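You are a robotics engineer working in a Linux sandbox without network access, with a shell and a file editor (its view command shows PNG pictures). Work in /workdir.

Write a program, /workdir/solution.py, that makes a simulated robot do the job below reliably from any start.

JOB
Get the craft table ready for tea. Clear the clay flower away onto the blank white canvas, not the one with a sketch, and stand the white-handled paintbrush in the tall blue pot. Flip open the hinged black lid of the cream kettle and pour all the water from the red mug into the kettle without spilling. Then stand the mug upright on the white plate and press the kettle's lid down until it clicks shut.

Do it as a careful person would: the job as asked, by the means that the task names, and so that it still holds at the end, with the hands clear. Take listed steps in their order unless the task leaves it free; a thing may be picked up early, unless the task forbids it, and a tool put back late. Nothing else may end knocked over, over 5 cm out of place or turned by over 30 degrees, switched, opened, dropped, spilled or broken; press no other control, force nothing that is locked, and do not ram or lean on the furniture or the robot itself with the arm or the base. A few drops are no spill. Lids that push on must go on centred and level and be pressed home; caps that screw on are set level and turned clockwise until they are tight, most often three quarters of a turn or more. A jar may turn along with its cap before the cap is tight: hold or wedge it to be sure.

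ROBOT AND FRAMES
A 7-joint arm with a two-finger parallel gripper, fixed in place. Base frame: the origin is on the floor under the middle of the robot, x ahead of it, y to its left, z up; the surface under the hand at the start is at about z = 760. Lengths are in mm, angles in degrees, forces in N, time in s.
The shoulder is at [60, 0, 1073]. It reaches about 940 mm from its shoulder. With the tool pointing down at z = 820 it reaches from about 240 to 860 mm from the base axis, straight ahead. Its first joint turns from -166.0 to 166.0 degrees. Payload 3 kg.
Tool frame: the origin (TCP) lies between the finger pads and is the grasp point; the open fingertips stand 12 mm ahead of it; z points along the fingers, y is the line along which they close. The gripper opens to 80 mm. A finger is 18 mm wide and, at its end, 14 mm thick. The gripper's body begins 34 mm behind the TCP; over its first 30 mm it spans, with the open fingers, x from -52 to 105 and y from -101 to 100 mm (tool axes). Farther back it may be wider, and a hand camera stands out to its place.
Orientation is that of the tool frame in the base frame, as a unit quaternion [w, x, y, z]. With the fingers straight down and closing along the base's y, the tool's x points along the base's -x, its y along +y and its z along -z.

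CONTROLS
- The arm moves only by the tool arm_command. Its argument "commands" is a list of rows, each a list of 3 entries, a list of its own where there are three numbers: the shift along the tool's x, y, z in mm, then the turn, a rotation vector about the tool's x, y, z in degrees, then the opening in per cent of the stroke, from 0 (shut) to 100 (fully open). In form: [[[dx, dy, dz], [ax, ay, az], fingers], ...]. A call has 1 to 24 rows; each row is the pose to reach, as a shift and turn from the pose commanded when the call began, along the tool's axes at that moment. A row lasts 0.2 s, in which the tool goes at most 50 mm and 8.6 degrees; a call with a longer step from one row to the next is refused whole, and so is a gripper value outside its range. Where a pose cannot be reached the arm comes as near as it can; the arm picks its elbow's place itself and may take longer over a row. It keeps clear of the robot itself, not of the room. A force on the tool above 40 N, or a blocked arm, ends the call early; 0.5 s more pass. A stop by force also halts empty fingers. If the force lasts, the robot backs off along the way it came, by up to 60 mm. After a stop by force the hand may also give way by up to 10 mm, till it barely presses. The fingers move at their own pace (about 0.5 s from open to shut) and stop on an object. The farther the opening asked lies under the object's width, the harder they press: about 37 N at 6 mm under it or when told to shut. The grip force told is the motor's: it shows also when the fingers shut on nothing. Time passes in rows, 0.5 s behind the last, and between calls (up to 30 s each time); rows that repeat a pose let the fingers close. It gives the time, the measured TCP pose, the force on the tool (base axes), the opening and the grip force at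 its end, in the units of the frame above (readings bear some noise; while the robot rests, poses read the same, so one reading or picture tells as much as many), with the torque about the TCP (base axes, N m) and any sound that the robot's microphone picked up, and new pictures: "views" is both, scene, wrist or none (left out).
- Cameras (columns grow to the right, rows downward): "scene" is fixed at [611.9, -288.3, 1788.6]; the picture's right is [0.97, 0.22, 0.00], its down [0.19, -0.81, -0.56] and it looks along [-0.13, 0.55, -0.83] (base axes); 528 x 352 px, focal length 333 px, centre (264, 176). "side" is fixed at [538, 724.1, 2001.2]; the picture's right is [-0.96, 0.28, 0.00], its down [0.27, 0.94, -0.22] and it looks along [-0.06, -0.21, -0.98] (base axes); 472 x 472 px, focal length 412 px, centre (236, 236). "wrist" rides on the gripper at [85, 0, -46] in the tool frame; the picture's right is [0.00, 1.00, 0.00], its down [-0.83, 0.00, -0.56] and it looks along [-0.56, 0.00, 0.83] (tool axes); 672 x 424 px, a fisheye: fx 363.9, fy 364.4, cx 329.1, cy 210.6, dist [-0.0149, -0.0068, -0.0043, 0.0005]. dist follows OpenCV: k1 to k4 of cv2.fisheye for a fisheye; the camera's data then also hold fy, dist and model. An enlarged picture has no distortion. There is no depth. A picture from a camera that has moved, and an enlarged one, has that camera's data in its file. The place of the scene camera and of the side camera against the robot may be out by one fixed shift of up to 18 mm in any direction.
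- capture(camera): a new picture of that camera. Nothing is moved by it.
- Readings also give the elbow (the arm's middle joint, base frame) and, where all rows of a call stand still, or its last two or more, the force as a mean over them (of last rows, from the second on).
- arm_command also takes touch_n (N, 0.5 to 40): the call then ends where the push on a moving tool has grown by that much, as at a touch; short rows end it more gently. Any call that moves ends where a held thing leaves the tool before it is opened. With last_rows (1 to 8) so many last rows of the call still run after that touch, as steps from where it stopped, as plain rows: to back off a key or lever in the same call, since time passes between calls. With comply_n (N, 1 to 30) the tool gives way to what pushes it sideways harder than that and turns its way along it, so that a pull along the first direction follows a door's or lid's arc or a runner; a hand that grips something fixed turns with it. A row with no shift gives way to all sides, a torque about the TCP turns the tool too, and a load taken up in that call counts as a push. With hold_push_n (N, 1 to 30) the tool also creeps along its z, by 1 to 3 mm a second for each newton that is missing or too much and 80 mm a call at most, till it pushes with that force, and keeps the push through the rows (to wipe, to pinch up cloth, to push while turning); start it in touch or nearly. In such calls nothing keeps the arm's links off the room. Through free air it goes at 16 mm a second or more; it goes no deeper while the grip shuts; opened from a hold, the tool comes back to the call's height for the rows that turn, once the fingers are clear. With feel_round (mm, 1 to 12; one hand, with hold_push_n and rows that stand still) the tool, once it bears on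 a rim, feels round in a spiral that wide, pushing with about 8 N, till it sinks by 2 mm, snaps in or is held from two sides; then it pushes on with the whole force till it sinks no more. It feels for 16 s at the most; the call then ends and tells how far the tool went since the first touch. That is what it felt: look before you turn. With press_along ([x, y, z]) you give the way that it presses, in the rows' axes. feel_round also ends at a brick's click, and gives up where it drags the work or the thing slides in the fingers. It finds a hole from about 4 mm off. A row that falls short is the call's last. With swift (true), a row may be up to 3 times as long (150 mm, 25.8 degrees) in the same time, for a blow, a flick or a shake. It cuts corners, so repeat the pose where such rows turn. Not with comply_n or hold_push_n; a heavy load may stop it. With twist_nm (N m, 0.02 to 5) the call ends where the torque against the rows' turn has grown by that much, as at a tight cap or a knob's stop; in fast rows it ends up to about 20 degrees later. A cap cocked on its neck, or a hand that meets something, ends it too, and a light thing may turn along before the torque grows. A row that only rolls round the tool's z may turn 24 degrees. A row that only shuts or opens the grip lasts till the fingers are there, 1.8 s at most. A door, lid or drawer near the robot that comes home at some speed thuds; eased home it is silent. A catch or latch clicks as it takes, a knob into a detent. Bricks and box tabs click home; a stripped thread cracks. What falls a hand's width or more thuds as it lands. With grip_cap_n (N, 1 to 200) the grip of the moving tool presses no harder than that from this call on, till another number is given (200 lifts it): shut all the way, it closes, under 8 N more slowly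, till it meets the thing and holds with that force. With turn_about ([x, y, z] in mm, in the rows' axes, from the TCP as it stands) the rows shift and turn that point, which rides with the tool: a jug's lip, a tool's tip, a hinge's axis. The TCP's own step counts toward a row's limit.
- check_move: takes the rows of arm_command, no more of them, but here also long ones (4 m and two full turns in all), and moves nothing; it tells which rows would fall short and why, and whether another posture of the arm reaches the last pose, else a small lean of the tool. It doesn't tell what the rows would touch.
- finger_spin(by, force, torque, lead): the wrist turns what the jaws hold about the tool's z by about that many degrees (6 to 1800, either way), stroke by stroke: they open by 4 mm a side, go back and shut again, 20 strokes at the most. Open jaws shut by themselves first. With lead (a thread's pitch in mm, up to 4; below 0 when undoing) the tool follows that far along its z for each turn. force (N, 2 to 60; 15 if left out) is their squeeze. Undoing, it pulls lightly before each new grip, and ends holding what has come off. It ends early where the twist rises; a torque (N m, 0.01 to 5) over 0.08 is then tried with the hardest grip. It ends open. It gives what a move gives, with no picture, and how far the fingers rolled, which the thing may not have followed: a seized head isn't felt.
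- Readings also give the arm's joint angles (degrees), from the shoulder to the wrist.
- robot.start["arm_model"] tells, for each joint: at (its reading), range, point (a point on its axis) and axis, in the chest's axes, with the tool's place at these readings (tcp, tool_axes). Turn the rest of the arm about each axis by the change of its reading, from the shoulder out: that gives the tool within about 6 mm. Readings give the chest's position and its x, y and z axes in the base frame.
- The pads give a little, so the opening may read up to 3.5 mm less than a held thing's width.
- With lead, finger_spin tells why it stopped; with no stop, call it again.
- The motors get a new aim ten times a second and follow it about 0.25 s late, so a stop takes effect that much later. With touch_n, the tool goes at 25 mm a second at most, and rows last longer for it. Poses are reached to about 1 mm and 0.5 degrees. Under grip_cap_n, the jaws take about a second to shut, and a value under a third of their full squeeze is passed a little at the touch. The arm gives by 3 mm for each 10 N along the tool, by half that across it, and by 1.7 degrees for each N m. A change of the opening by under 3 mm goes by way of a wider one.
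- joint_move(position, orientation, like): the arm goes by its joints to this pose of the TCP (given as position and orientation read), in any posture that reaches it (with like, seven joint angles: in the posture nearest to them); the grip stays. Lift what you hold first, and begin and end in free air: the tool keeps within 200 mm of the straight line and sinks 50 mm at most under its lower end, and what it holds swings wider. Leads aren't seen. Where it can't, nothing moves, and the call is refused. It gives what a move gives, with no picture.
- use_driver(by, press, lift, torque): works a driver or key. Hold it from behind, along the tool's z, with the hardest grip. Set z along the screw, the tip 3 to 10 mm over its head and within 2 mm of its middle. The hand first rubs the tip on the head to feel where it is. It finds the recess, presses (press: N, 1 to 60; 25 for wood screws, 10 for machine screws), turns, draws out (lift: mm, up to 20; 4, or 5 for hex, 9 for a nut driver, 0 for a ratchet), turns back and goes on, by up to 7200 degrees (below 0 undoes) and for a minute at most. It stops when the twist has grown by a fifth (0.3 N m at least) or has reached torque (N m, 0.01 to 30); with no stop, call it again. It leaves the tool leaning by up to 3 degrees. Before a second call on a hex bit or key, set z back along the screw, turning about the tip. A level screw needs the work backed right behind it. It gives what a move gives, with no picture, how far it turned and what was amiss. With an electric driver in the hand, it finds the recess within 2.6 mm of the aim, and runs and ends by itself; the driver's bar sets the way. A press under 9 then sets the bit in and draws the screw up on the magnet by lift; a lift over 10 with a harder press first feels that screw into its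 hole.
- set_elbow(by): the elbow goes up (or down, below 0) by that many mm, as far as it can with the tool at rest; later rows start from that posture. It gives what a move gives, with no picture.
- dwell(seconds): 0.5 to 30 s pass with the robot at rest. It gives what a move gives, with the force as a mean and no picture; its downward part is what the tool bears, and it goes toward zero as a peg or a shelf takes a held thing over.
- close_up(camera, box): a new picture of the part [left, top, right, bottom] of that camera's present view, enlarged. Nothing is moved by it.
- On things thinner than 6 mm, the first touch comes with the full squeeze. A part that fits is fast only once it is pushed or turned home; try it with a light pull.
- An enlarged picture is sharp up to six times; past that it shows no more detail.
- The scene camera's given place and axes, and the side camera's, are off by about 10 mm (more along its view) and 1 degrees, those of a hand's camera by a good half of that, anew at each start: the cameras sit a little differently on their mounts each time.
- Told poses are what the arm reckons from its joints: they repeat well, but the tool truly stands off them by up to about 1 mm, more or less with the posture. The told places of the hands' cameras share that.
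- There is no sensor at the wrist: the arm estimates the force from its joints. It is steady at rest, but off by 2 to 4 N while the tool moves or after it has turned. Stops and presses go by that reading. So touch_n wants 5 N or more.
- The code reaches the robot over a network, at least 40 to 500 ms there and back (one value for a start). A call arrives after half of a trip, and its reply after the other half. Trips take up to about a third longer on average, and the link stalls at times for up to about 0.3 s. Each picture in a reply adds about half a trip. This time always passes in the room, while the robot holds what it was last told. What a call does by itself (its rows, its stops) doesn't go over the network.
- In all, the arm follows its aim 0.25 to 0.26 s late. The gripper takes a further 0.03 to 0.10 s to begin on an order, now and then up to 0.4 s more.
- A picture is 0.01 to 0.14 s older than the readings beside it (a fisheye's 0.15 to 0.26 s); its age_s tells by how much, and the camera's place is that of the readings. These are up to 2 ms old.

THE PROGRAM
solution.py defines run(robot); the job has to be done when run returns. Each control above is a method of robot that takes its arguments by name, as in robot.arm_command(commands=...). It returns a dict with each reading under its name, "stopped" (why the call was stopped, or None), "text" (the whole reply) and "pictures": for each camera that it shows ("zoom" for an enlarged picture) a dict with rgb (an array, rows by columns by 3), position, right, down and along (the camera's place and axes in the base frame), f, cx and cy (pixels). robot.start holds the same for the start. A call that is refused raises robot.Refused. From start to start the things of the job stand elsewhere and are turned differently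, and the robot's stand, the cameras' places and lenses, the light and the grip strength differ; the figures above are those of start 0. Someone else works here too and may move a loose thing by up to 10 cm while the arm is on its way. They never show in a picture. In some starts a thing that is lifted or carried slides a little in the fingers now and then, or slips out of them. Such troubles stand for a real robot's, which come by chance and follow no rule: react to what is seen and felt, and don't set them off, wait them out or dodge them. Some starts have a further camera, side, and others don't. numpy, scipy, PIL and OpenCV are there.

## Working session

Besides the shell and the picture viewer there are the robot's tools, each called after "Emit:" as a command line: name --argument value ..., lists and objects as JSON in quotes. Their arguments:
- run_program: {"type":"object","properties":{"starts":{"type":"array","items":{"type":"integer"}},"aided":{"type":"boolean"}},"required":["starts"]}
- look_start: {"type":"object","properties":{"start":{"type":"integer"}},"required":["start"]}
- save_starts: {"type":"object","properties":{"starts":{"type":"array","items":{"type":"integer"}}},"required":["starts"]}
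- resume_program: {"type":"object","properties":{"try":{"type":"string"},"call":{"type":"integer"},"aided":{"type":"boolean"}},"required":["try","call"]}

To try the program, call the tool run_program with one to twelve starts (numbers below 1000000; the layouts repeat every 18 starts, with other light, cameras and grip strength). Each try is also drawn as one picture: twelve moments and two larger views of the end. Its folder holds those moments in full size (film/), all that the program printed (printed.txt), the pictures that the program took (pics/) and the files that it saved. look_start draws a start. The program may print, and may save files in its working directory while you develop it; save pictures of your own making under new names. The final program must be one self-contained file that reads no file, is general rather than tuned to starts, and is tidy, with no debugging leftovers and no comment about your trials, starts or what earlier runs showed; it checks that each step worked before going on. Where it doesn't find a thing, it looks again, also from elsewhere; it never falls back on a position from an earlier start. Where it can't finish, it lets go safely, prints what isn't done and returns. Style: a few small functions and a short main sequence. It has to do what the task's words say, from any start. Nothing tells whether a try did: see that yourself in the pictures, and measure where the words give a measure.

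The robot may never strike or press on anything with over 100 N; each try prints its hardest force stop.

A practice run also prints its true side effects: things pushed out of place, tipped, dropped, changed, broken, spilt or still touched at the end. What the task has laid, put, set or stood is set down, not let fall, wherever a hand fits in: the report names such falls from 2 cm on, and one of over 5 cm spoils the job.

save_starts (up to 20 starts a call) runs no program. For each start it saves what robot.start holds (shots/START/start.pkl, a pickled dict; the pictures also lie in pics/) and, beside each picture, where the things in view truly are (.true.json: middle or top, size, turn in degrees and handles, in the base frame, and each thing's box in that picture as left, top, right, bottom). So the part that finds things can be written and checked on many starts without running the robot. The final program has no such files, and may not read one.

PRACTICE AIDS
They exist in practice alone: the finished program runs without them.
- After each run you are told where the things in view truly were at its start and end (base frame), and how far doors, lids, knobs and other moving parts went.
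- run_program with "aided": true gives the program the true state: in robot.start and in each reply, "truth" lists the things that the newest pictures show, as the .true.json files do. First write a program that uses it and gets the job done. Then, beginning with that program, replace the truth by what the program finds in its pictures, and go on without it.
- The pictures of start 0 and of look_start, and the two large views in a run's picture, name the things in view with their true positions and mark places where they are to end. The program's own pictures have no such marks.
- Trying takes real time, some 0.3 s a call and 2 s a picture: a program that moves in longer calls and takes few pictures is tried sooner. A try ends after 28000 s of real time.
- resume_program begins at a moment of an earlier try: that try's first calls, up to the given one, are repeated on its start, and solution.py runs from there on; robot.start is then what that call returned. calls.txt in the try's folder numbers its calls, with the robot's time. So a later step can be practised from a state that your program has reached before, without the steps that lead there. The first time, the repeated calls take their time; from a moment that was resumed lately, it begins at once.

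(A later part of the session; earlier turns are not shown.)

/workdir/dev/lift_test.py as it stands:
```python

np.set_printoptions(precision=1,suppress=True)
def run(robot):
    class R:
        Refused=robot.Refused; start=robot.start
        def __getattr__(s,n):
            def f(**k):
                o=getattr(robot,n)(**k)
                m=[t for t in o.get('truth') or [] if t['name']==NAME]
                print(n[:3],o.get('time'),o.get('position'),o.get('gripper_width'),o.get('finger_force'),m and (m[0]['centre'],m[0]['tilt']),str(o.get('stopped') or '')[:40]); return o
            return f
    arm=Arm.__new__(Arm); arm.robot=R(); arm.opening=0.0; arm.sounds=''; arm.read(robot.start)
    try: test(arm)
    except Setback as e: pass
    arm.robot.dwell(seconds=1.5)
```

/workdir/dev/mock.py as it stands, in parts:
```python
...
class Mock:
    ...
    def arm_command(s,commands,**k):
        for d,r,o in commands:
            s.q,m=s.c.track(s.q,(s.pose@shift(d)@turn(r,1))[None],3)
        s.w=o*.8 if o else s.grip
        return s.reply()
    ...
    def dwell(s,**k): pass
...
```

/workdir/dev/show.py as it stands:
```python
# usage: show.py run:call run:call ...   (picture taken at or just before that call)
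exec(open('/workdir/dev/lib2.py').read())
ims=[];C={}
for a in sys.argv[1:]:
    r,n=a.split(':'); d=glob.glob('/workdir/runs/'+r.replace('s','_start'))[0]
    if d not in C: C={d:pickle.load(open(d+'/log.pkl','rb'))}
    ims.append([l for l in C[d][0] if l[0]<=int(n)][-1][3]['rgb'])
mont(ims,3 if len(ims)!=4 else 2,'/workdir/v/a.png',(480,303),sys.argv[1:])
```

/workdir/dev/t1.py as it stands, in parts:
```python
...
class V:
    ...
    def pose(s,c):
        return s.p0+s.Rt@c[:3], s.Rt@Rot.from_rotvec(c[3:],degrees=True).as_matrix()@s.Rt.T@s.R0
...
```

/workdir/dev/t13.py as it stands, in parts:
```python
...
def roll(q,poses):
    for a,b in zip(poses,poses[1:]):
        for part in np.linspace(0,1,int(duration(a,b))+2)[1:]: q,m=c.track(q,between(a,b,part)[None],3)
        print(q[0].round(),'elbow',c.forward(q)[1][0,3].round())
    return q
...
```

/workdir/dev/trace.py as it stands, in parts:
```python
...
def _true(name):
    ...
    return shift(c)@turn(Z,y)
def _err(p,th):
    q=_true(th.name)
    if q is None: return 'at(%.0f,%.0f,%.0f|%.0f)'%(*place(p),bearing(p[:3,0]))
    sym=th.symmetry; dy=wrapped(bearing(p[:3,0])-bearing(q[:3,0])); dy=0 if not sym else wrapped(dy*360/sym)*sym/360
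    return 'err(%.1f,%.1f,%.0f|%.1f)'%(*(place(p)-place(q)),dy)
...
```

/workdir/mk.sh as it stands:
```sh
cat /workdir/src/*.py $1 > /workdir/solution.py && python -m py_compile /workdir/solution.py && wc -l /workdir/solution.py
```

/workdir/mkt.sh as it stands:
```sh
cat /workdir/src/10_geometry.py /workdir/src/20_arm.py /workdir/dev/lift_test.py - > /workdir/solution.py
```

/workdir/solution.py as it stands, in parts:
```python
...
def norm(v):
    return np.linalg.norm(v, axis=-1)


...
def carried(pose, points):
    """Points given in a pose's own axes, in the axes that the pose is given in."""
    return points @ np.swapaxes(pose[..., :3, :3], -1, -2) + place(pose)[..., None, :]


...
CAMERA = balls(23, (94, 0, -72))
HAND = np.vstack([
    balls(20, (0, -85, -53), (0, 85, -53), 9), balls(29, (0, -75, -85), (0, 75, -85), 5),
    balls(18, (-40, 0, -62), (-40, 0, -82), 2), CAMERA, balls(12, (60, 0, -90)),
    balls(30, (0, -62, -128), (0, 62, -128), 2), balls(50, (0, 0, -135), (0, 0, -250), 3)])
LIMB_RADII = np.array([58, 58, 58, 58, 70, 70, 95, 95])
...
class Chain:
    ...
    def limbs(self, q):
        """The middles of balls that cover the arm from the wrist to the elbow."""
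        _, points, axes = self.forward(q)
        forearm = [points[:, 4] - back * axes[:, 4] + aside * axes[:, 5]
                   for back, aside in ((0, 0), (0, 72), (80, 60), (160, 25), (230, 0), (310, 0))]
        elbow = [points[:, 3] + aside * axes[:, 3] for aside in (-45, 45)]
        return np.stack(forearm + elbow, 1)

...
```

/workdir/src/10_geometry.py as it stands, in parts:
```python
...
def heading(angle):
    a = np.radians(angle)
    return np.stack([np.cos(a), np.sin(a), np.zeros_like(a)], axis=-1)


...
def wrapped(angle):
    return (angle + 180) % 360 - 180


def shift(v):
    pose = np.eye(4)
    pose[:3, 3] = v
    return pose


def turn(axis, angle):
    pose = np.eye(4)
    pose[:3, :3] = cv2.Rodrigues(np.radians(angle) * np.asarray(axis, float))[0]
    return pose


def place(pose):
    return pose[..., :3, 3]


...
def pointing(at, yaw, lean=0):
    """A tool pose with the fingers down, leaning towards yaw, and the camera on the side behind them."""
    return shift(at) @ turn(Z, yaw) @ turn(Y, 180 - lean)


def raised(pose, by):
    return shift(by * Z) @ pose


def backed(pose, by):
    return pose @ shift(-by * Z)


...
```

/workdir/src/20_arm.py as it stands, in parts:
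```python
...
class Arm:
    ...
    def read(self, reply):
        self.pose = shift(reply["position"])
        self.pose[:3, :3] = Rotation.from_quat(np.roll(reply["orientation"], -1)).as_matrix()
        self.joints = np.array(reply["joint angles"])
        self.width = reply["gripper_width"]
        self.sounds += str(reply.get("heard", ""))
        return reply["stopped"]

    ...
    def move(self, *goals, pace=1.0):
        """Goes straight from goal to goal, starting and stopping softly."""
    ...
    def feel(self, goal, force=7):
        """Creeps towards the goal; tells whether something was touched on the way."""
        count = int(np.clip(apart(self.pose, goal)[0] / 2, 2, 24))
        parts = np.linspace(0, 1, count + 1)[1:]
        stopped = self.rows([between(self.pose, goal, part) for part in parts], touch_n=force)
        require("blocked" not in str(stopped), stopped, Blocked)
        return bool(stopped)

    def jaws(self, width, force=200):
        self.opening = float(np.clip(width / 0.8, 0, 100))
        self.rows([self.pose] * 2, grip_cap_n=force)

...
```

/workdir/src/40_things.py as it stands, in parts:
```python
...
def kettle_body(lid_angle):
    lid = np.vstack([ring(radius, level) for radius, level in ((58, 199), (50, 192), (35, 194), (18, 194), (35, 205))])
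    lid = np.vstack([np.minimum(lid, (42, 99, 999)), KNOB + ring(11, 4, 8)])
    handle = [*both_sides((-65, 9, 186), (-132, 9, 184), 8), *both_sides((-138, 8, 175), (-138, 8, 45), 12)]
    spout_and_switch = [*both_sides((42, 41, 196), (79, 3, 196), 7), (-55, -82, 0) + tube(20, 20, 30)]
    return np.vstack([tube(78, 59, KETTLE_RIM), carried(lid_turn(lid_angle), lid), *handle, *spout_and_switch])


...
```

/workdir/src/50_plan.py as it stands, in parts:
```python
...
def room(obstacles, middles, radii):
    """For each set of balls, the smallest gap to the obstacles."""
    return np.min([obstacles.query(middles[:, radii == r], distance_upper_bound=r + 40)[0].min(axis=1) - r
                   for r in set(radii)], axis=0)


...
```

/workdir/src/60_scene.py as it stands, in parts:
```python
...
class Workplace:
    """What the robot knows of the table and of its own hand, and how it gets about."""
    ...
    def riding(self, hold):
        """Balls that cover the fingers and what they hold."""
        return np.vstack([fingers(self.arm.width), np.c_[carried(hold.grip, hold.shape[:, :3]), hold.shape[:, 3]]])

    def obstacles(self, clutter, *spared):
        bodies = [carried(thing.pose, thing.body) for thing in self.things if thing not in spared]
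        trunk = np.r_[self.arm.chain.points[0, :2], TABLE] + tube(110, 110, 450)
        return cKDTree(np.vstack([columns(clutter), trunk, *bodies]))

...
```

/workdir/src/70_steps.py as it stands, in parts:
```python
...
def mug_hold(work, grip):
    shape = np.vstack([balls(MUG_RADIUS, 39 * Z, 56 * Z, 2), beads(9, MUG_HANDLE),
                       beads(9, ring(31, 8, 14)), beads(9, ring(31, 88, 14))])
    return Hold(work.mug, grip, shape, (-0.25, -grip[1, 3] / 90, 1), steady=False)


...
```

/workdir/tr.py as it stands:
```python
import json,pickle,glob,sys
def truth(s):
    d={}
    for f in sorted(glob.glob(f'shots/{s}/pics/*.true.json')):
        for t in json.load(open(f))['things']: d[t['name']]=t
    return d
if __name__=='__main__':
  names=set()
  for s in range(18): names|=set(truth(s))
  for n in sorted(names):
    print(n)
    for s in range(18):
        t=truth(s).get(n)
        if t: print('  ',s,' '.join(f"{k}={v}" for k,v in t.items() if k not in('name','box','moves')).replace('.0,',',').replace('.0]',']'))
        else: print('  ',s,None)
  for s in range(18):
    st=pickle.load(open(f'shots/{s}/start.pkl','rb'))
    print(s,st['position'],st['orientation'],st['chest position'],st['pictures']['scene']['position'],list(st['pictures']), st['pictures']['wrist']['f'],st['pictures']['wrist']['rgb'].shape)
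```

```bash
cd /workdir; cat > /tmp/body.py <<'E'
NAME='mug'
def rim_grip(side, lean, handle):
    wall = (0, side * (39 - 2), 95 - 31 + 0.63 * lean)
    return turn(Z, -side * handle) @ pointing(wall, 0, lean)
def test(arm):
    q=arm.robot; arm.robot=q.raw
    arm.jaws(34); arm.move(backed(raised(arm.pose,30),20)); arm.move(raised(arm.pose,60))
    mug=shift((396.9,85.3,760))@turn(Z,-173); g=mug@rim_grip(SIDE,LEAN,HANDLE)
    arm.move(raised(g,110)); arm.move(raised(g,40)); arm.move(raised(g,24),pace=.3); arm.feel(raised(g,-4),6); arm.move(raised(arm.pose,1.5))
    arm.robot=q; arm.jaws(0,FORCE); p=arm.pose
    for h in HS:
        arm.move(raised(p,h),pace=PACE)
E
sed -i 's/Refused=robot.Refused; start=robot.start/Refused=robot.Refused; start=robot.start; raw=robot/' dev/lift_test.py
(cat /tmp/body.py; echo "SIDE,LEAN,HANDLE,FORCE,PACE,HS=1,22,130,200,.5,(50,150)") | sh mkt.sh
```

```text
(no output)
```

Emit:
resume_program --try "024_start95" --call 583 --aided true

```text
start 95: the program ran to its end; ended at 1030 s after 12 calls; force stops 0; side effects: mug is still touched; picture: runs/027_start95/film.png
truly, at the start (base frame, mm): clay flower middle [699.0, 331.0, 789.0], turned -180.0 degrees; blank canvas middle [683.0, -5.0, 768.0], turned 6.0 degrees; flat paintbrush middle [555.0, 203.0, 772.0], turned 62.0 degrees; brush pot top [967.0, 34.0, 764.0], turned 115.0 degrees; kettle lid middle [343.0, 424.0, 959.0], turned to -0.0 degrees (shut 0.0, open 82.0); mug middle [379.0, 83.0, 807.0], turned -173.0 degrees; kettle middle [315.0, 418.0, 858.0], turned -168.0 degrees; side plate middle [320.0, 779.0, 770.0], turned -46.0 degrees
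truly, at the end (base frame, mm): clay flower middle [660.0, -8.0, 794.0], turned 167.0 degrees; blank canvas middle [683.0, -5.0, 768.0], turned 6.0 degrees; flat paintbrush middle [954.0, 56.0, 851.0], turned 121.0 degrees; brush pot top [967.0, 34.0, 764.0], turned 115.0 degrees; kettle lid middle [294.0, 413.0, 1016.0], turned to 82.0 degrees (shut 0.0, open 82.0); mug middle [380.0, 86.0, 957.0], turned -175.0 degrees; kettle middle [315.0, 418.0, 858.0], turned -168.0 degrees; side plate middle [320.0, 779.0, 770.0], turned -46.0 degrees; red paint dish middle [450.0, -80.0, 773.0], turned 180.0 degrees; blue paint dish middle [450.0, -165.0, 773.0], turned 180.0 degrees; fine paintbrush middle [330.0, -183.0, 764.0], turned -89.0 degrees; wide paintbrush middle [370.0, -183.0, 764.0], turned -89.0 degrees; yellow paint dish middle [450.0, -250.0, 773.0], turned 180.0 degrees
truly, parts that move: kettle lid turns from 0 (shut) to 82 (open) degrees: -0 at the start, -0 to 82 on the way, 82 at the end; silver bottle flip lid turns from 0 (shut) to 150 (open) degrees: -0 at the start, -0 to -0 on the way, -0 at the end; kettle switch turns from 0 (shut) to 14 (open) degrees: 0 at the start, 0 to 0 on the way, 0 at the end
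arm 1023.8 [366.6, 105.7, 836.1] 5.3 27.2 ([379.0, 85.0, 808.0], 0) 
arm 1025.6 [366.3, 106.0, 885.9] 5.3 27.4 ([378.0, 86.0, 857.0], 2) 
arm 1028.0 [366.9, 105.9, 985.7] 5.3 27.3 ([380.0, 86.0, 957.0], 1) 
dwe 1030.3 [367.0, 106.0, 985.7] 5.3 26.7 ([380.0, 86.0, 957.0], 1)
```

```bash
cd /workdir; sh mkt.sh <<'E'
NAME='mug'
def rim_grip(side, lean, handle):
    wall = (0, side * (39 - 2), 95 - 31 + 0.63 * lean)
    return turn(Z, -side * handle) @ pointing(wall, 0, lean)
def test(arm):
    q=arm.robot; arm.robot=q.raw
    def mugp(o=None):
        t=[t for t in (o or q.raw.dwell(seconds=1))['truth'] if t['name']=='mug'][0]
        c=np.array(t['centre'])-17.8*heading(t['yaw']); c[2]=760
        return shift(c)@turn(Z,t['yaw']),t['tilt']
    spot=np.array([470,90,760.])
    plan=[(1,22,130),(1,22,200),(1,30,130),(1,30,200),(1,22,160),(1,22,270),(1,30,270),(1,30,130)]
    for k,(s,l,h) in enumerate(plan[:-1]):
        arm.jaws(34); arm.move(raised(arm.pose,70))
        mug,tilt=mugp()
        if tilt>10: return
        g=mug@rim_grip(s,l,h)
        arm.move(raised(g,110)); arm.move(raised(g,40)); arm.move(raised(g,24),pace=.3); arm.feel(raised(g,-4),6); arm.move(raised(arm.pose,1.5))
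        arm.jaws(0,200); arm.move(raised(g,20),pace=.5)
        t=shift(spot)@turn(Z,10+(h+plan[k+1][2])/2)@rim_grip(s,l,h)
        arm.move(raised(t,20),pace=.5); arm.move(raised(t,48),pace=.5)
        o=q.raw.arm_command(commands=[[[0,0,0],[0,0,0],0]],grip_cap_n=1); a=mugp(o)[1]; m,b=mugp(); 
        o2=q.raw.arm_command(commands=[[[0,0,0],[0,0,0],0]]); arm.read(o2)
        print((s,l,h),'tilt',a,b,'w',o['gripper_width'],o2['gripper_width'],'moved',place(m)-spot)
        if arm.width>3: arm.feel(raised(t,0),5)
E
```

```text
(no output)
```

Emit:
resume_program --try "024_start95" --call 583 --aided true

```text
start 95: the program ran to its end; ended at 1231 s after 110 calls; force stops 0; side effects: mug is still touched; picture: runs/028_start95/film.png
truly, at the start (base frame, mm): clay flower middle [699.0, 331.0, 789.0], turned -180.0 degrees; blank canvas middle [683.0, -5.0, 768.0], turned 6.0 degrees; flat paintbrush middle [555.0, 203.0, 772.0], turned 62.0 degrees; brush pot top [967.0, 34.0, 764.0], turned 115.0 degrees; kettle lid middle [343.0, 424.0, 959.0], turned to -0.0 degrees (shut 0.0, open 82.0); mug middle [379.0, 83.0, 807.0], turned -173.0 degrees; kettle middle [315.0, 418.0, 858.0], turned -168.0 degrees; side plate middle [320.0, 779.0, 770.0], turned -46.0 degrees
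truly, at the end (base frame, mm): clay flower middle [660.0, -8.0, 794.0], turned 167.0 degrees; blank canvas middle [683.0, -5.0, 768.0], turned 6.0 degrees; flat paintbrush middle [954.0, 56.0, 851.0], turned 121.0 degrees; brush pot top [967.0, 34.0, 764.0], turned 115.0 degrees; kettle lid middle [294.0, 413.0, 1016.0], turned to 82.0 degrees (shut 0.0, open 82.0); mug middle [455.0, 77.0, 829.0], turned -145.0 degrees; kettle middle [315.0, 418.0, 858.0], turned -168.0 degrees; side plate middle [320.0, 779.0, 770.0], turned -46.0 degrees; red paint dish middle [450.0, -80.0, 773.0], turned 180.0 degrees; wide paintbrush middle [370.0, -183.0, 764.0], turned -89.0 degrees; silver bottle flip lid middle [771.0, 320.0, 872.0], turned to -0.0 degrees (shut 0.0, open 150.0); silver paint bottle middle [771.0, 320.0, 819.0], turned 180.0 degrees; fine paintbrush middle [330.0, -183.0, 764.0], turned -89.0 degrees; clay heart middle [644.0, 434.0, 774.0], turned 180.0 degrees; yellow paint dish middle [450.0, -250.0, 773.0], turned 180.0 degrees; sketched canvas middle [630.0, -250.0, 768.0], turned -87.0 degrees
truly, parts that move: kettle lid turns from 0 (shut) to 82 (open) degrees: -0 at the start, -0 to 82 on the way, 82 at the end; silver bottle flip lid turns from 0 (shut) to 150 (open) degrees: -0 at the start, -0 to -0 on the way, -0 at the end; kettle switch turns from 0 (shut) to 14 (open) degrees: 0 at the start, 0 to 0 on the way, 0 at the end; ivory bottle flip lid turns from 0 (shut) to 150 (open) degrees: -0 at the start, -0 to -0 on the way, -0 at the end
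(1, 22, 130) tilt 18 19 w 10.2 10.2 moved [-4.2  9.4  0. ]
(1, 22, 200) tilt 19 21 w 11.9 12.9 moved [8.8 9.1 0. ]
(1, 30, 130) tilt 16 17 w 9.6 9.6 moved [-2.3 11.4  0. ]
(1, 30, 200) tilt 16 20 w 10.2 11.9 moved [ 8.2 11.6  0. ]
(1, 22, 160) tilt 18 20 w 10.6 11.6 moved [-9.3  7.4  0. ]
(1, 22, 270) tilt 20 23 w 12.5 13.9 moved [-0.9 15.1  0. ]
```

```bash
cd /workdir; export OMP_NUM_THREADS=1 OPENBLAS_NUM_THREADS=1; sh mk.sh; cat > dev/t50.py <<'E'
import pickle,sys
exec(open('/workdir/solution.py').read())
np.set_printoptions(precision=0,suppress=True,linewidth=200)
LOG,mount,cast,start,cl=pickle.load(open('/workdir/runs/024_start91/log.pkl','rb'))
J=pickle.load(open('/workdir/runs/024_start91/joints.pkl','rb'))
class R: pass
R.start=start
w=Workplace(R)
_T=[l for l in LOG if l[0]<=422][-1][-1]
src=open('/workdir/dev/trace.py').read(); exec(src[src.index('_NM='):src.index('def _err')])
for t in w.things: t.pose=_true(t.name); t.clutter=cl[t.name]
w.kettle.body=kettle_body(82)
print(place(w.mug.pose),len(w.mug.clutter)); c=w.mug.clutter; print(c[norm((c-place(w.mug.pose))[:,:2])<150])
for j in J:
    if j[0] in(420,423,434,435,436):
        w.arm.read({**j[3],'stopped':None}); h=mug_hold(w,j[4][1]) if j[4] else EMPTY
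        tool=w.arm.pose[None]; limbs=w.arm.chain.limbs(w.arm.joints[None]); riding=w.riding(h); solid=w.obstacles(c,w.mug)
        hand, load = carried(tool, HAND[:, :3]), carried(tool, riding[:, :3])
        jutting = np.vstack([CAMERA, riding])
        to_arm = norm(carried(tool, jutting[:, :3])[:, :, None] - limbs[:, None, 2:]).min(axis=2) - jutting[:, 3] - 65
        print(j[0],room(solid, hand, HAND[:, 3]), room(solid, limbs, LIMB_RADII), room(solid, load, riding[:, 3]),to_arm.min(),j[4] and j[4][2])
E
python dev/t50.py; cat /tmp/f?.txt | grep -vE ": [0-9]+ $" | cut -c1-250; python dev/show.py 024s91:430 024s91:422
```

```text
1366 /workdir/solution.py
[335. 264. 760.] 17
[[336. 240. 810.]
 [336. 240. 816.]
 [342. 240. 816.]]
420 [inf] [inf] [39.] 207.6116657124757 None
423 [inf] [inf] [-1.] 204.91082736642227 {'name': 'mug', 'centre': [351.0, 243.0, 857.0], 'size': [116.0, 78.0, 95.0], 'yaw': -63.0, 'tilt': 2, 'foot_top_z': [808.0, 906.0], 'handles': [[375.0, 195.0, 864.0]]}
434 [inf] [inf] [inf] 185.3778426229406 {'name': 'mug', 'centre': [350.0, 255.0, 1007.0], 'size': [116.0, 78.0, 95.0], 'yaw': -31.0, 'tilt': 1, 'foot_top_z': [958.0, 1055.0], 'handles': [[396.0, 227.0, 1015.0]]}
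435 [inf] [inf] [inf] 193.84887292775613 {'name': 'mug', 'centre': [350.0, 255.0, 937.0], 'size': [116.0, 78.0, 95.0], 'yaw': -31.0, 'tilt': 1, 'foot_top_z': [888.0, 985.0], 'handles': [[396.0, 227.0, 945.0]]}
436 [-3.] [inf] [18.] 200.42694172018645 {'name': 'mug', 'centre': [351.0, 255.0, 881.0], 'size': [116.0, 78.0, 95.0], 'yaw': -31.0, 'tilt': 2, 'foot_top_z': [831.0, 931.0], 'handles': [[397.0, 227.0, 888.0]]}
10 pot b11 m-7 m-14 : S stand the white-handled paintbrush in the blue pot: the arm fell short // S stand the white-handled paintbrush in the blue pot: the arm fell short // 10 stan:pot c0+157 t11 l90 z1210 sw35 | stan:pot c2+42 t-11 l63 z1210 | pour
11 mug b13 b23 b29 m-11 m-24 m-5 : S stand the mug on the white plate: the plate is out of reach // 11 put_:pla c1+417 t122 l6 z849 sw-35
20 canvas m-13 m-20 m-30 : S stand the mug on the white plate: the plate is out of reach // 2 put_:pla c0+416 t-29 l-0 z849
44 plate m-11 m-17 : S stand the mug on the white plate: the plate is out of reach // 8 put_:pla c1+417 t-120 l19 z849
49 mug : 13 pour:ket c4+28 t-118 l-84 z1121 s+1
82 pot : 10 pour:ket c4+58 t48 l-84 z1121 s+1
85 plate m-12 : 13 pour:ket c4+30 t-118 l-84 z1121 s+1
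121 brush m-8 m-17 m-29 m-13 m-21 : S stand the mug on the white plate: the plate is out of reach // S stand the mug on the white plate: the plate is out of reach // 13 put_:pla c1+426 t223 l1 z849 | put_:pla c1+423 t134 l9 z849
128 plate b11 b20 m-13 : S stand the mug on the white plate: the plate is out of reach // 2 put_:pla c2+421 t-99 l9 z844 sw-70
136 canvas b13 b23 : 10 pour:ket c4+39 t59 l-84 z1121 s+1
149 flower b11 b18 m-13 m-25 m-37 m-44 m-53 m-66 m-77 m-86 m-96 : 5 pour:ket c4+35 t53 l-128 z1121 s-1
154 flower : 10 pour:ket c4+53 t47 l-84 z1121 s+1
157 mug : 13 pour:ket c4+30 t-119 l-84 z1121 s+1
172 flower : 10 pour:ket c4+41 t48 l-84 z1121 s+1
178 kettle b11 : 16 pick:bru c0+39 t-134 l-30 z781
```

```bash
cd /workdir; sh mkt.sh <<'E'
NAME='mug'
def test(arm):
    arm.move(raised(arm.pose,140),pace=.5)
E
```

```text
(no output)
```

Emit:
resume_program --try "024_start95" --call 583 --aided true

```text
start 95: the program ran to its end; ended at 1012 s after 2 calls; force stops 0; side effects: spilled 6 ml or g; something was spilt; picture: runs/029_start95/film.png
truly, at the start (base frame, mm): clay flower middle [699.0, 331.0, 789.0], turned -180.0 degrees; blank canvas middle [683.0, -5.0, 768.0], turned 6.0 degrees; flat paintbrush middle [555.0, 203.0, 772.0], turned 62.0 degrees; brush pot top [967.0, 34.0, 764.0], turned 115.0 degrees; kettle lid middle [343.0, 424.0, 959.0], turned to -0.0 degrees (shut 0.0, open 82.0); mug middle [379.0, 83.0, 807.0], turned -173.0 degrees; kettle middle [315.0, 418.0, 858.0], turned -168.0 degrees; side plate middle [320.0, 779.0, 770.0], turned -46.0 degrees
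truly, at the end (base frame, mm): clay flower middle [660.0, -8.0, 794.0], turned 167.0 degrees; blank canvas middle [683.0, -5.0, 768.0], turned 6.0 degrees; flat paintbrush middle [954.0, 56.0, 851.0], turned 121.0 degrees; brush pot top [967.0, 34.0, 764.0], turned 115.0 degrees; kettle lid middle [294.0, 413.0, 1016.0], turned to 82.0 degrees (shut 0.0, open 82.0); mug middle [460.0, 102.0, 807.0], turned 177.0 degrees; kettle middle [315.0, 418.0, 858.0], turned -168.0 degrees; side plate middle [320.0, 779.0, 770.0], turned -46.0 degrees; red paint dish middle [450.0, -80.0, 773.0], turned 180.0 degrees; blue paint dish middle [450.0, -165.0, 773.0], turned 180.0 degrees; fine paintbrush middle [330.0, -183.0, 764.0], turned -89.0 degrees; wide paintbrush middle [370.0, -183.0, 764.0], turned -89.0 degrees; yellow paint dish middle [450.0, -250.0, 773.0], turned 180.0 degrees; silver bottle flip lid middle [771.0, 320.0, 872.0], turned to -0.0 degrees (shut 0.0, open 150.0); paint cap middle [771.0, 320.0, 861.0], turned 180.0 degrees; silver paint bottle middle [771.0, 320.0, 819.0], turned 180.0 degrees
truly, parts that move: kettle lid turns from 0 (shut) to 82 (open) degrees: -0 at the start, -0 to 82 on the way, 82 at the end; silver bottle flip lid turns from 0 (shut) to 150 (open) degrees: -0 at the start, -0 to -0 on the way, -0 at the end
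arm 1010.0 [432.2, 94.7, 971.5] 0.0 18.5 ([460.0, 102.0, 807.0], 0) stopped in row 11: the held thing left t
dwe 1012.3 [432.1, 94.7, 971.4] 0.0 18.6 ([460.0, 102.0, 807.0], 0)
```

```bash
cd /workdir; sh mkt.sh <<'E'
NAME='mug'
def test(arm):
    arm.move(backed(raised(arm.pose,70),20),pace=.14)
E
```

```text
(no output)
```

Emit:
resume_program --try "024_start95" --call 583 --aided true

```text
start 95: the program ran to its end; ended at 1014 s after 2 calls; force stops 0; side effects: mug tipped; spilled 79 ml or g; something was spilt; picture: runs/030_start95/film.png
truly, at the start (base frame, mm): clay flower middle [699.0, 331.0, 789.0], turned -180.0 degrees; blank canvas middle [683.0, -5.0, 768.0], turned 6.0 degrees; flat paintbrush middle [555.0, 203.0, 772.0], turned 62.0 degrees; brush pot top [967.0, 34.0, 764.0], turned 115.0 degrees; kettle lid middle [343.0, 424.0, 959.0], turned to -0.0 degrees (shut 0.0, open 82.0); mug middle [379.0, 83.0, 807.0], turned -173.0 degrees; kettle middle [315.0, 418.0, 858.0], turned -168.0 degrees; side plate middle [320.0, 779.0, 770.0], turned -46.0 degrees
truly, at the end (base frame, mm): clay flower middle [660.0, -8.0, 794.0], turned 167.0 degrees; blank canvas middle [683.0, -5.0, 768.0], turned 6.0 degrees; flat paintbrush middle [954.0, 56.0, 851.0], turned 121.0 degrees; brush pot top [967.0, 34.0, 764.0], turned 115.0 degrees; kettle lid middle [294.0, 413.0, 1016.0], turned to 82.0 degrees (shut 0.0, open 82.0); mug middle [403.0, 38.0, 791.0], turned 136.0 degrees; kettle middle [315.0, 418.0, 858.0], turned -168.0 degrees; side plate middle [320.0, 779.0, 770.0], turned -46.0 degrees; red paint dish middle [450.0, -80.0, 773.0], turned 180.0 degrees; blue paint dish middle [450.0, -165.0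, 773.0], turned 180.0 degrees; fine paintbrush middle [330.0, -183.0, 764.0], turned -89.0 degrees; wide paintbrush middle [370.0, -183.0, 764.0], turned -89.0 degrees; yellow paint dish middle [450.0, -250.0, 773.0], turned 180.0 degrees; silver bottle flip lid middle [771.0, 320.0, 872.0], turned to -0.0 degrees (shut 0.0, open 150.0); paint cap middle [771.0, 320.0, 861.0], turned 180.0 degrees; sketched canvas middle [630.0, -250.0, 768.0], turned -87.0 degrees
truly, parts that move: kettle lid turns from 0 (shut) to 82 (open) degrees: -0 at the start, -0 to 82 on the way, 82 at the end; silver bottle flip lid turns from 0 (shut) to 150 (open) degrees: -0 at the start, -0 to -0 on the way, -0 at the end
arm 1011.4 [434.6, 87.4, 912.2] 0.0 18.5 ([403.0, 38.0, 791.0], 89) stopped in row 18: the held thing left t
dwe 1013.7 [434.6, 87.4, 911.8] 0.0 18.6 ([403.0, 38.0, 791.0], 89)
```

```bash
cd /workdir; cat > /tmp/head.py <<'E'
NAME='mug'
def mugp(arm,o=None):
    t=[t for t in (o or arm.robot.dwell(seconds=.5))['truth'] if t['name']=='mug'][0]
    c=np.array(t['centre'])-17.8*heading(t['yaw']); c[2]-=47
    return c,t['yaw'],t['tilt']
E
(cat /tmp/head.py; cat <<'E'
def test(arm):
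    q=arm.robot; arm.robot=q.raw
    spot=np.array([480,90,760.]); c,y,_=mugp(arm)
    arm.move(raised(arm.pose,10)); t=shift(spot)@turn(Z,-70)@shift(-c)@arm.pose; arm.move(t); arm.feel(raised(t,-14),6); arm.jaws(34); arm.move(raised(arm.pose,70)); arm.jaws(80)
    for mode,off in [('top',0),('top',1.5),('top',-1.5),('top',3),('top',-3),('side',0),('side',2),('side',-2),('side',4),('side',-4)]:
        c,y,tilt=mugp(arm)
        if tilt>10: return
        g=pointing(c+79*Z,40,22)@shift(off*Y); f=heading(40)
        if mode=='top':
            arm.move(raised(g,60)); arm.move(raised(g,36),pace=.3); s=arm.feel(g,6)
        else:
            a=shift(-35*f)@g; arm.move(raised(a,60)); arm.move(a,pace=.3); s=arm.feel(g,6)
        c1,y1,t1=mugp(arm); dz=arm.pose[2,3]-g[2,3]; w=None
        if dz<5:
            arm.jaws(0); w=arm.width; arm.jaws(80)
        c2=mugp(arm)[0]; arm.move(raised(arm.pose,60),pace=.3); c3,y3,t3=mugp(arm)
        print(mode,off,'touch',s,'dz %.1f'%dz,'moved',(c1-c)@turn(Z,40)[:3,:3],y1-y,t1,'w',w,'release',c3-c2,t3)
E
) | sh mkt.sh
```

```text
(no output)
```

Emit:
resume_program --try "024_start95" --call 583 --aided true

```text
start 95: the program ran to its end; ended at 1178 s after 98 calls; force stops 0; side effects: none; picture: runs/031_start95/film.png
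truly, at the start (base frame, mm): clay flower middle [699.0, 331.0, 789.0], turned -180.0 degrees; blank canvas middle [683.0, -5.0, 768.0], turned 6.0 degrees; flat paintbrush middle [555.0, 203.0, 772.0], turned 62.0 degrees; brush pot top [967.0, 34.0, 764.0], turned 115.0 degrees; kettle lid middle [343.0, 424.0, 959.0], turned to -0.0 degrees (shut 0.0, open 82.0); mug middle [379.0, 83.0, 807.0], turned -173.0 degrees; kettle middle [315.0, 418.0, 858.0], turned -168.0 degrees; side plate middle [320.0, 779.0, 770.0], turned -46.0 degrees
truly, at the end (base frame, mm): clay flower middle [660.0, -8.0, 794.0], turned 167.0 degrees; blank canvas middle [683.0, -5.0, 768.0], turned 6.0 degrees; flat paintbrush middle [954.0, 56.0, 851.0], turned 121.0 degrees; brush pot top [967.0, 34.0, 764.0], turned 115.0 degrees; kettle lid middle [294.0, 413.0, 1016.0], turned to 82.0 degrees (shut 0.0, open 82.0); mug middle [502.0, 126.0, 807.0], turned 100.0 degrees; kettle middle [315.0, 418.0, 858.0], turned -168.0 degrees; side plate middle [320.0, 779.0, 770.0], turned -46.0 degrees; red paint dish middle [450.0, -80.0, 773.0], turned 180.0 degrees; silver bottle flip lid middle [771.0, 320.0, 872.0], turned to -0.0 degrees (shut 0.0, open 150.0); paint cap middle [771.0, 320.0, 861.0], turned 180.0 degrees; wide paintbrush middle [370.0, -183.0, 764.0], turned -89.0 degrees; silver paint bottle middle [771.0, 320.0, 819.0], turned 180.0 degrees; fine paintbrush middle [330.0, -183.0, 764.0], turned -89.0 degrees; clay heart middle [644.0, 434.0, 774.0], turned 180.0 degrees; yellow paint dish middle [450.0, -250.0, 773.0], turned 180.0 degrees
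truly, parts that move: kettle lid turns from 0 (shut) to 82 (open) degrees: -0 at the start, -0 to 82 on the way, 82 at the end; silver bottle flip lid turns from 0 (shut) to 150 (open) degrees: -0 at the start, -0 to -0 on the way, -0 at the end; dryer switch turns from -10 (shut) to 10 (open) degrees: -10 at the start, -10 to -10 on the way, -10 at the end
top 0 touch True dz 16.6 moved [0. 0. 0.] 0.0 0 w None release [0. 0. 0.] 0
top 1.5 touch True dz 31.2 moved [ 0.3 -0.1  0. ] 1.0 0 w None release [0. 0. 0.] 0
top -1.5 touch True dz 19.7 moved [-0.6 -0.8  0. ] 0.0 0 w None release [0. 0. 0.] 0
top 3 touch True dz 30.7 moved [0. 0. 0.] 0.0 0 w None release [0. 0. 0.] 0
top -3 touch True dz 30.6 moved [0. 0. 0.] 0.0 0 w None release [0. 0. 0.] 0
side 0 touch False dz 0.0 moved [5.4 0.5 1. ] -11.0 0 w 79.2 release [1. 0. 0.] 0
side 2 touch False dz -0.3 moved [5.8 1.8 1. ] 1.0 0 w 79.2 release [1. 0. 0.] 0
side -2 touch False dz -0.2 moved [ 4.5 -1.8  0. ] -8.0 0 w 78.5 release [0. 0. 0.] 0
side 4 touch False dz 0.1 moved [7.8 3.7 0. ] 12.0 0 w 78.5 release [0. 0. 0.] 0
side -4 touch False dz -0.1 moved [ 6.4 -3.7  0. ] -9.0 0 w 78.9 release [0. 0. 0.] 0
```

```bash
cd /workdir; export OMP_NUM_THREADS=1; cat > dev/slides.py <<'E'
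import pickle,sys,numpy as np
from scipy.spatial.transform import Rotation
np.set_printoptions(precision=0,suppress=True)
n=0
for d in sys.argv[1:]:
    try: J=pickle.load(open(d+'/joints.pkl','rb'))
    except Exception: continue
    n+=1; last=None; out=[]
    for j in J:
        if len(j)<5 or not j[4] or not j[4][2]: last=None; continue
        o=j[3]; R=Rotation.from_quat(np.roll(o['orientation'],-1)); rel=R.inv().apply(np.subtract(j[4][2]['centre'],o['position']))
        if last is not None and 3.5<np.linalg.norm(rel-last)<30 and j[4][2]['centre']!=lc: out.append(f"{j[0]}:{j[4][0][0]}{(rel-last).round().astype(int).tolist()}t{j[4][2]['tilt']}".replace(' ',''))
        last=rel; lc=j[4][2]['centre']
    if out: print(d[5:].replace('_start','s'),*out)
print(n)
E
python dev/slides.py runs/01[1-9]* runs/02[0-4]* | cut -c1-330
```

```text
013s47 111:f[5,-1,1]t1
015s37 277:m[2,9,17]t0
015s39 285:m[0,-1,4]t4
015s53 143:b[-2,-1,7]t10
018s56 283:m[8,-7,3]t0
018s64 318:m[1,0,5]t4 327:m[0,0,3]t2
018s66 295:m[-9,0,5]t56
018s68 309:m[-1,1,4]t8
018s69 407:m[-2,0,3]t8
018s71 290:m[1,0,4]t2
020s64 199:b[-3,1,-11]t21 273:b[2,-1,-3]t52 281:b[0,-1,5]t3
024s92 623:m[-4,-1,3]t87 634:m[-3,0,4]t12 638:m[-4,0,6]t19
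024s96 472:m[-3,1,3]t8 621:m[4,0,13]t5
58
```

```bash
cd /workdir; (cat /tmp/head.py; cat <<'E'
def test(arm):
    q=arm.robot; arm.robot=q.raw
    spot=np.array([480,90,760.]); c,y,_=mugp(arm)
    arm.move(raised(arm.pose,10)); t=shift(spot)@turn(Z,0)@shift(-c)@arm.pose; arm.move(t); arm.feel(raised(t,-14),6); arm.jaws(34); arm.move(raised(arm.pose,70)); arm.jaws(80)
    def rel():
        t=[t for t in arm.robot.dwell(seconds=.5)['truth'] if t['name']=='mug'][0]
        return carried(np.linalg.inv(arm.pose),np.array([t['centre']]))[0],t['tilt']
    pics=[]
    for k,(h,frm,lean,off) in enumerate([(228,1,22,3),(215,1,30,-3),(200,-1,30,3),(160,-1,22,3),(228,1,30,-3),(180,-1,14,0)]):
        c,y,tilt=mugp(arm)
        if tilt>10: return
        f=heading(y+h); g=pointing(c+(64+.63*lean)*Z-6*frm*f,y+h,lean)@shift(off*Y)
        a=shift(44*frm*f)@g; arm.move(raised(a,60)); arm.move(raised(a,36)); s0=arm.feel(a,6); s=arm.feel(g,8)
        c1,y1,t1=mugp(arm); arm.jaws(0); w=arm.width; p=arm.pose; r0=rel()
        print(h,frm,lean,off,'touch',s0,s,'axis off',((c1-place(g))@turn(Z,y+h)[:3,:3])[:2],wrapped(y1-y),t1,'w',w)
        if s0 or s: return
        arm.move(raised(p,130),pace=.5)
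        if k<2: arm.robot.dwell(seconds=.5); pics.append(arm.robot.capture(camera='wrist')['pictures']['wrist']['rgb']); cv2.imwrite('held.png',np.hstack(pics)[...,::-1])
        arm.move(raised(p,130)@turn(Y,48),pace=.6); arm.robot.dwell(seconds=8); print('   ',r0,rel())
        p=shift(spot-c1)@p; arm.move(raised(p,130),pace=.6); arm.move(raised(p,26),pace=.5); arm.feel(raised(p,-12),6); c2=mugp(arm)[0]
        arm.jaws(80); arm.move(raised(arm.pose,45),pace=.5); c3,y3,t3=mugp(arm); print('    release',c3-c2,t3)
E
) | sh mkt.sh
```

```text
(no output)
```

Emit:
resume_program --try "024_start95" --call 583 --aided true

```text
start 95: the program ran to its end; ended at 1202 s after 79 calls; force stops 0; side effects: mug is still touched; picture: runs/032_start95/film.png
truly, at the start (base frame, mm): clay flower middle [699.0, 331.0, 789.0], turned -180.0 degrees; blank canvas middle [683.0, -5.0, 768.0], turned 6.0 degrees; flat paintbrush middle [555.0, 203.0, 772.0], turned 62.0 degrees; brush pot top [967.0, 34.0, 764.0], turned 115.0 degrees; kettle lid middle [343.0, 424.0, 959.0], turned to -0.0 degrees (shut 0.0, open 82.0); mug middle [379.0, 83.0, 807.0], turned -173.0 degrees; kettle middle [315.0, 418.0, 858.0], turned -168.0 degrees; side plate middle [320.0, 779.0, 770.0], turned -46.0 degrees
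truly, at the end (base frame, mm): clay flower middle [660.0, -8.0, 794.0], turned 167.0 degrees; blank canvas middle [683.0, -5.0, 768.0], turned 6.0 degrees; flat paintbrush middle [954.0, 56.0, 851.0], turned 121.0 degrees; brush pot top [967.0, 34.0, 764.0], turned 115.0 degrees; kettle lid middle [294.0, 413.0, 1016.0], turned to 82.0 degrees (shut 0.0, open 82.0); mug middle [463.0, 88.0, 937.0], turned -163.0 degrees; kettle middle [315.0, 418.0, 858.0], turned -168.0 degrees; side plate middle [320.0, 779.0, 770.0], turned -46.0 degrees; red paint dish middle [450.0, -80.0, 773.0], turned 180.0 degrees; blue paint dish middle [450.0, -165.0, 773.0], turned 180.0 degrees; wide paintbrush middle [370.0, -183.0, 764.0], turned -89.0 degrees; fine paintbrush middle [330.0, -183.0, 764.0], turned -89.0 degrees; silver bottle flip lid middle [771.0, 320.0, 872.0], turned to -0.0 degrees (shut 0.0, open 150.0); paint cap middle [771.0, 320.0, 861.0], turned 180.0 degrees; silver paint bottle middle [771.0, 320.0, 819.0], turned 180.0 degrees; yellow paint dish middle [450.0, -250.0, 773.0], turned 180.0 degrees
truly, parts that move: kettle lid turns from 0 (shut) to 82 (open) degrees: -0 at the start, -0 to 82 on the way, 82 at the end; silver bottle flip lid turns from 0 (shut) to 150 (open) degrees: -0 at the start, -0 to -0 on the way, -0 at the end; ivory bottle flip lid turns from 0 (shut) to 150 (open) degrees: -0 at the start, -0 to -0 on the way, -0 at the end
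228 1 22 3 touch False False axis off [-3.4 -0.9] -15.0 0 w 79.2
    (array([22. , 15.2, 23.2]), 0) (array([21.9, 15.7, 24.3]), 47)
    release [ 0.  1. -1.] 0
215 1 30 -3 touch False False axis off [-1.   0.4] 11.0 0 w 77.9
    (array([32.9,  6.7, 21.5]), 0) (array([31.7,  7.3, 22.1]), 47)
    release [ 1.  0. -1.] 0
200 -1 30 3 touch False False axis off [-1.2 -1. ] 9.0 0 w 79.5
    (array([33.9,  2.4, 22.3]), 0) (array([33.1,  3.5, 21.9]), 48)
    release [ 1.  0. -1.] 0
160 -1 22 3 touch False False axis off [-4.5 -1.6] 4.0 0 w 77.5
```

View /workdir/runs/032_start95/held.png

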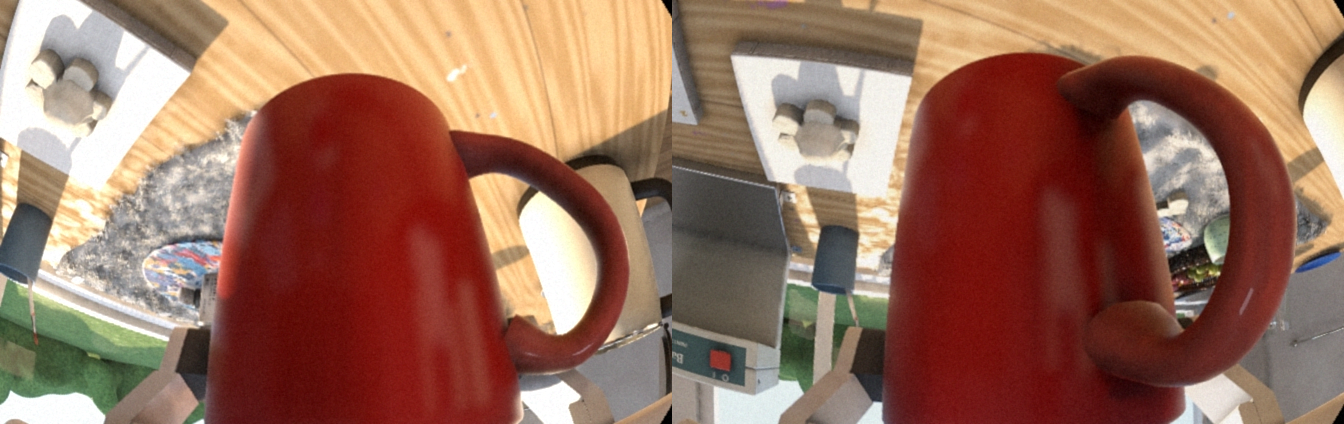

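```bash
cd /workdir; cat dev/mock.py mock.sh
```

```text
# kinematic stand-in for the robot: checks the planning on all layouts
exec(open('/workdir/dev/lib2.py').read())
from tr import truth
class Mock:
    class Refused(Exception): pass
    def __init__(s,st):
        s.start=st; s.c=Chain(st); s.q=np.array([st['joint angles']]); s.w=80; s.pose=s.c.forward(s.q)[0][0]
    def reply(s,stopped=None):
        s.pose=s.c.forward(s.q)[0][0]
        return {'position':place(s.pose),'orientation':np.roll(Rotation.from_matrix(s.pose[:3,:3]).as_quat(),1),'joint angles':s.q[0],'gripper_width':s.w,'stopped':stopped}
    def arm_command(s,commands,**k):
        for d,r,o in commands:
            s.q,m=s.c.track(s.q,(s.pose@shift(d)@turn(r,1))[None],3)
        s.w=o*.8 if o else s.grip
        return s.reply()
    def joint_move(s,position,orientation,like): s.q=np.array([like]); return s.reply()
    def set_elbow(s,by):
        for _ in range(60):
            c=np.vstack([s.c.track(s.q+d*np.array([2,0,-2,0,0,0,0])+e*np.array([0,0,0,0,2,0,0]),s.pose[None],3)[0] for d,e in((0,0),(1,0),(-1,0),(0,1),(0,-1))])
            t,p,_=s.c.forward(c); k=np.argmax(p[:,3,2]-10*np.maximum(0,apart(t,s.pose)[0]-.1))
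            if k==0: break
            s.q=c[[k]]
        return s.reply()
    def dwell(s,**k): pass
def play(n,verbose):
    st=pickle.load(open(f'/workdir/shots/{n}/start.pkl','rb')); T=truth(n); CL={}
    for f in sorted(glob.glob('/workdir/cache/run/*.pkl')):
        if int(f.split('s')[-1][:-4])%18==n:
            _,cl,T2=pickle.load(open(f,'rb')); CL.update({k:v for k,v in cl.items() if len(v)}); T={**T2,**T}
    R=Mock(st); out=[]; G=globals(); lid=[True]
    def stock(w):
        "stock"
        for t in w.things: t.pose=true_pose(T,t.name) if t.name!='pot' or 'brush pot' in T else shift(POTS[n])
    def examine(w,t): w.look_round(t); c=CL.get(t.name,t.clutter); t.clutter=c[np.all([norm((c-place(o.pose))[:,:2])>r for o,r in((w.pot,30),(w.plate,100),(w.canvas,80))],0)]; return [1]
    def feel(a,goal,force=7):
        f=sys._getframe(1); name=f.f_code.co_name
        if name=='pick_up': R.grip={'flower':73,'brush':6,'mug':5.5}[f.f_locals['thing'].name]; a.move(raised(goal,3)); return False
        if name=='take_knob': R.grip=23; a.move(goal); lid[0]=not lid[0]; a.sounds='click'; return False
        if name=='lower': a.move(f.f_locals['pose'])
        return True
    def reh(chain,q,ways,*a):
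        r=rehearse0(chain,q,ways,*a); f=sys._getframe(1); L=f.f_locals; c=L['costs'].copy(); b=np.argmin(c+r); p=ways[b,-1]; y,l=yaw_and_lean(p)
        while f.f_code.co_name in('plan','go','approach','prospect'): f=f.f_back
        fn=f.f_code.co_name
        if (r[b]>verbose and fn not in('take_mug','take_brush')) or fn in sys.argv: out.append('%s:%s c%.0f+%.0f t%.0f l%.0f z%.0f'%(fn[:4],L['target'].name[:3],c[b],r[b],twist_of(p),l,p[2,3])+(' sw%d'%L['swings'][b] if 'swings' in L and L['swings'][b] else '')+(' s%+d'%np.sign(-L['hold'].grip[1,3]) if fn=='pour_water' else ''))
        G['LAST'][fn,L['target'].name]=(chain,q,ways,a,c,r,b)
        return r
    Workplace.take_stock=stock; Workplace.examine=examine; Workplace.snap=lambda w:None; Arm.feel=feel
    G.update(mug_overlap=lambda *a:[1],speck_agreement=lambda *a:[0],LAST={},rehearse=reh,glance=lambda v,t,*a:t.pose,lid_shut=lambda *a:lid[0],brush_in_pot=lambda v,p:('stand_brush','pot') in LAST,mug_in_hand=lambda v,g:g.grip,brush_in_hand=lambda v,g:g.grip)
    if 'only' in sys.argv:
        w=Workplace(R); stock(w); [attempt(G[s],w) for s in sys.argv[sys.argv.index('only')+1:]]; print(n,' | '.join(out),flush=True); return
    run(R); print(n,' | '.join(out),flush=True)
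req=require; rehearse0=rehearse; POTS={5:(971,33,760)}
if sys.argv[0].endswith('mock.py'):
    for n in eval(sys.argv[1]): play(n,float(sys.argv[2]))
export OMP_NUM_THREADS=1 OPENBLAS_NUM_THREADS=1
(python dev/mock.py "range(9)" "$@" > /tmp/a.txt 2>&1 &  python dev/mock.py "range(9,18)" "$@" > /tmp/b.txt 2>&1; wait); cat /tmp/a.txt /tmp/b.txt | uniq | sed "s/Setback while trying to/S/" | cut -c1-160 | head -24
```

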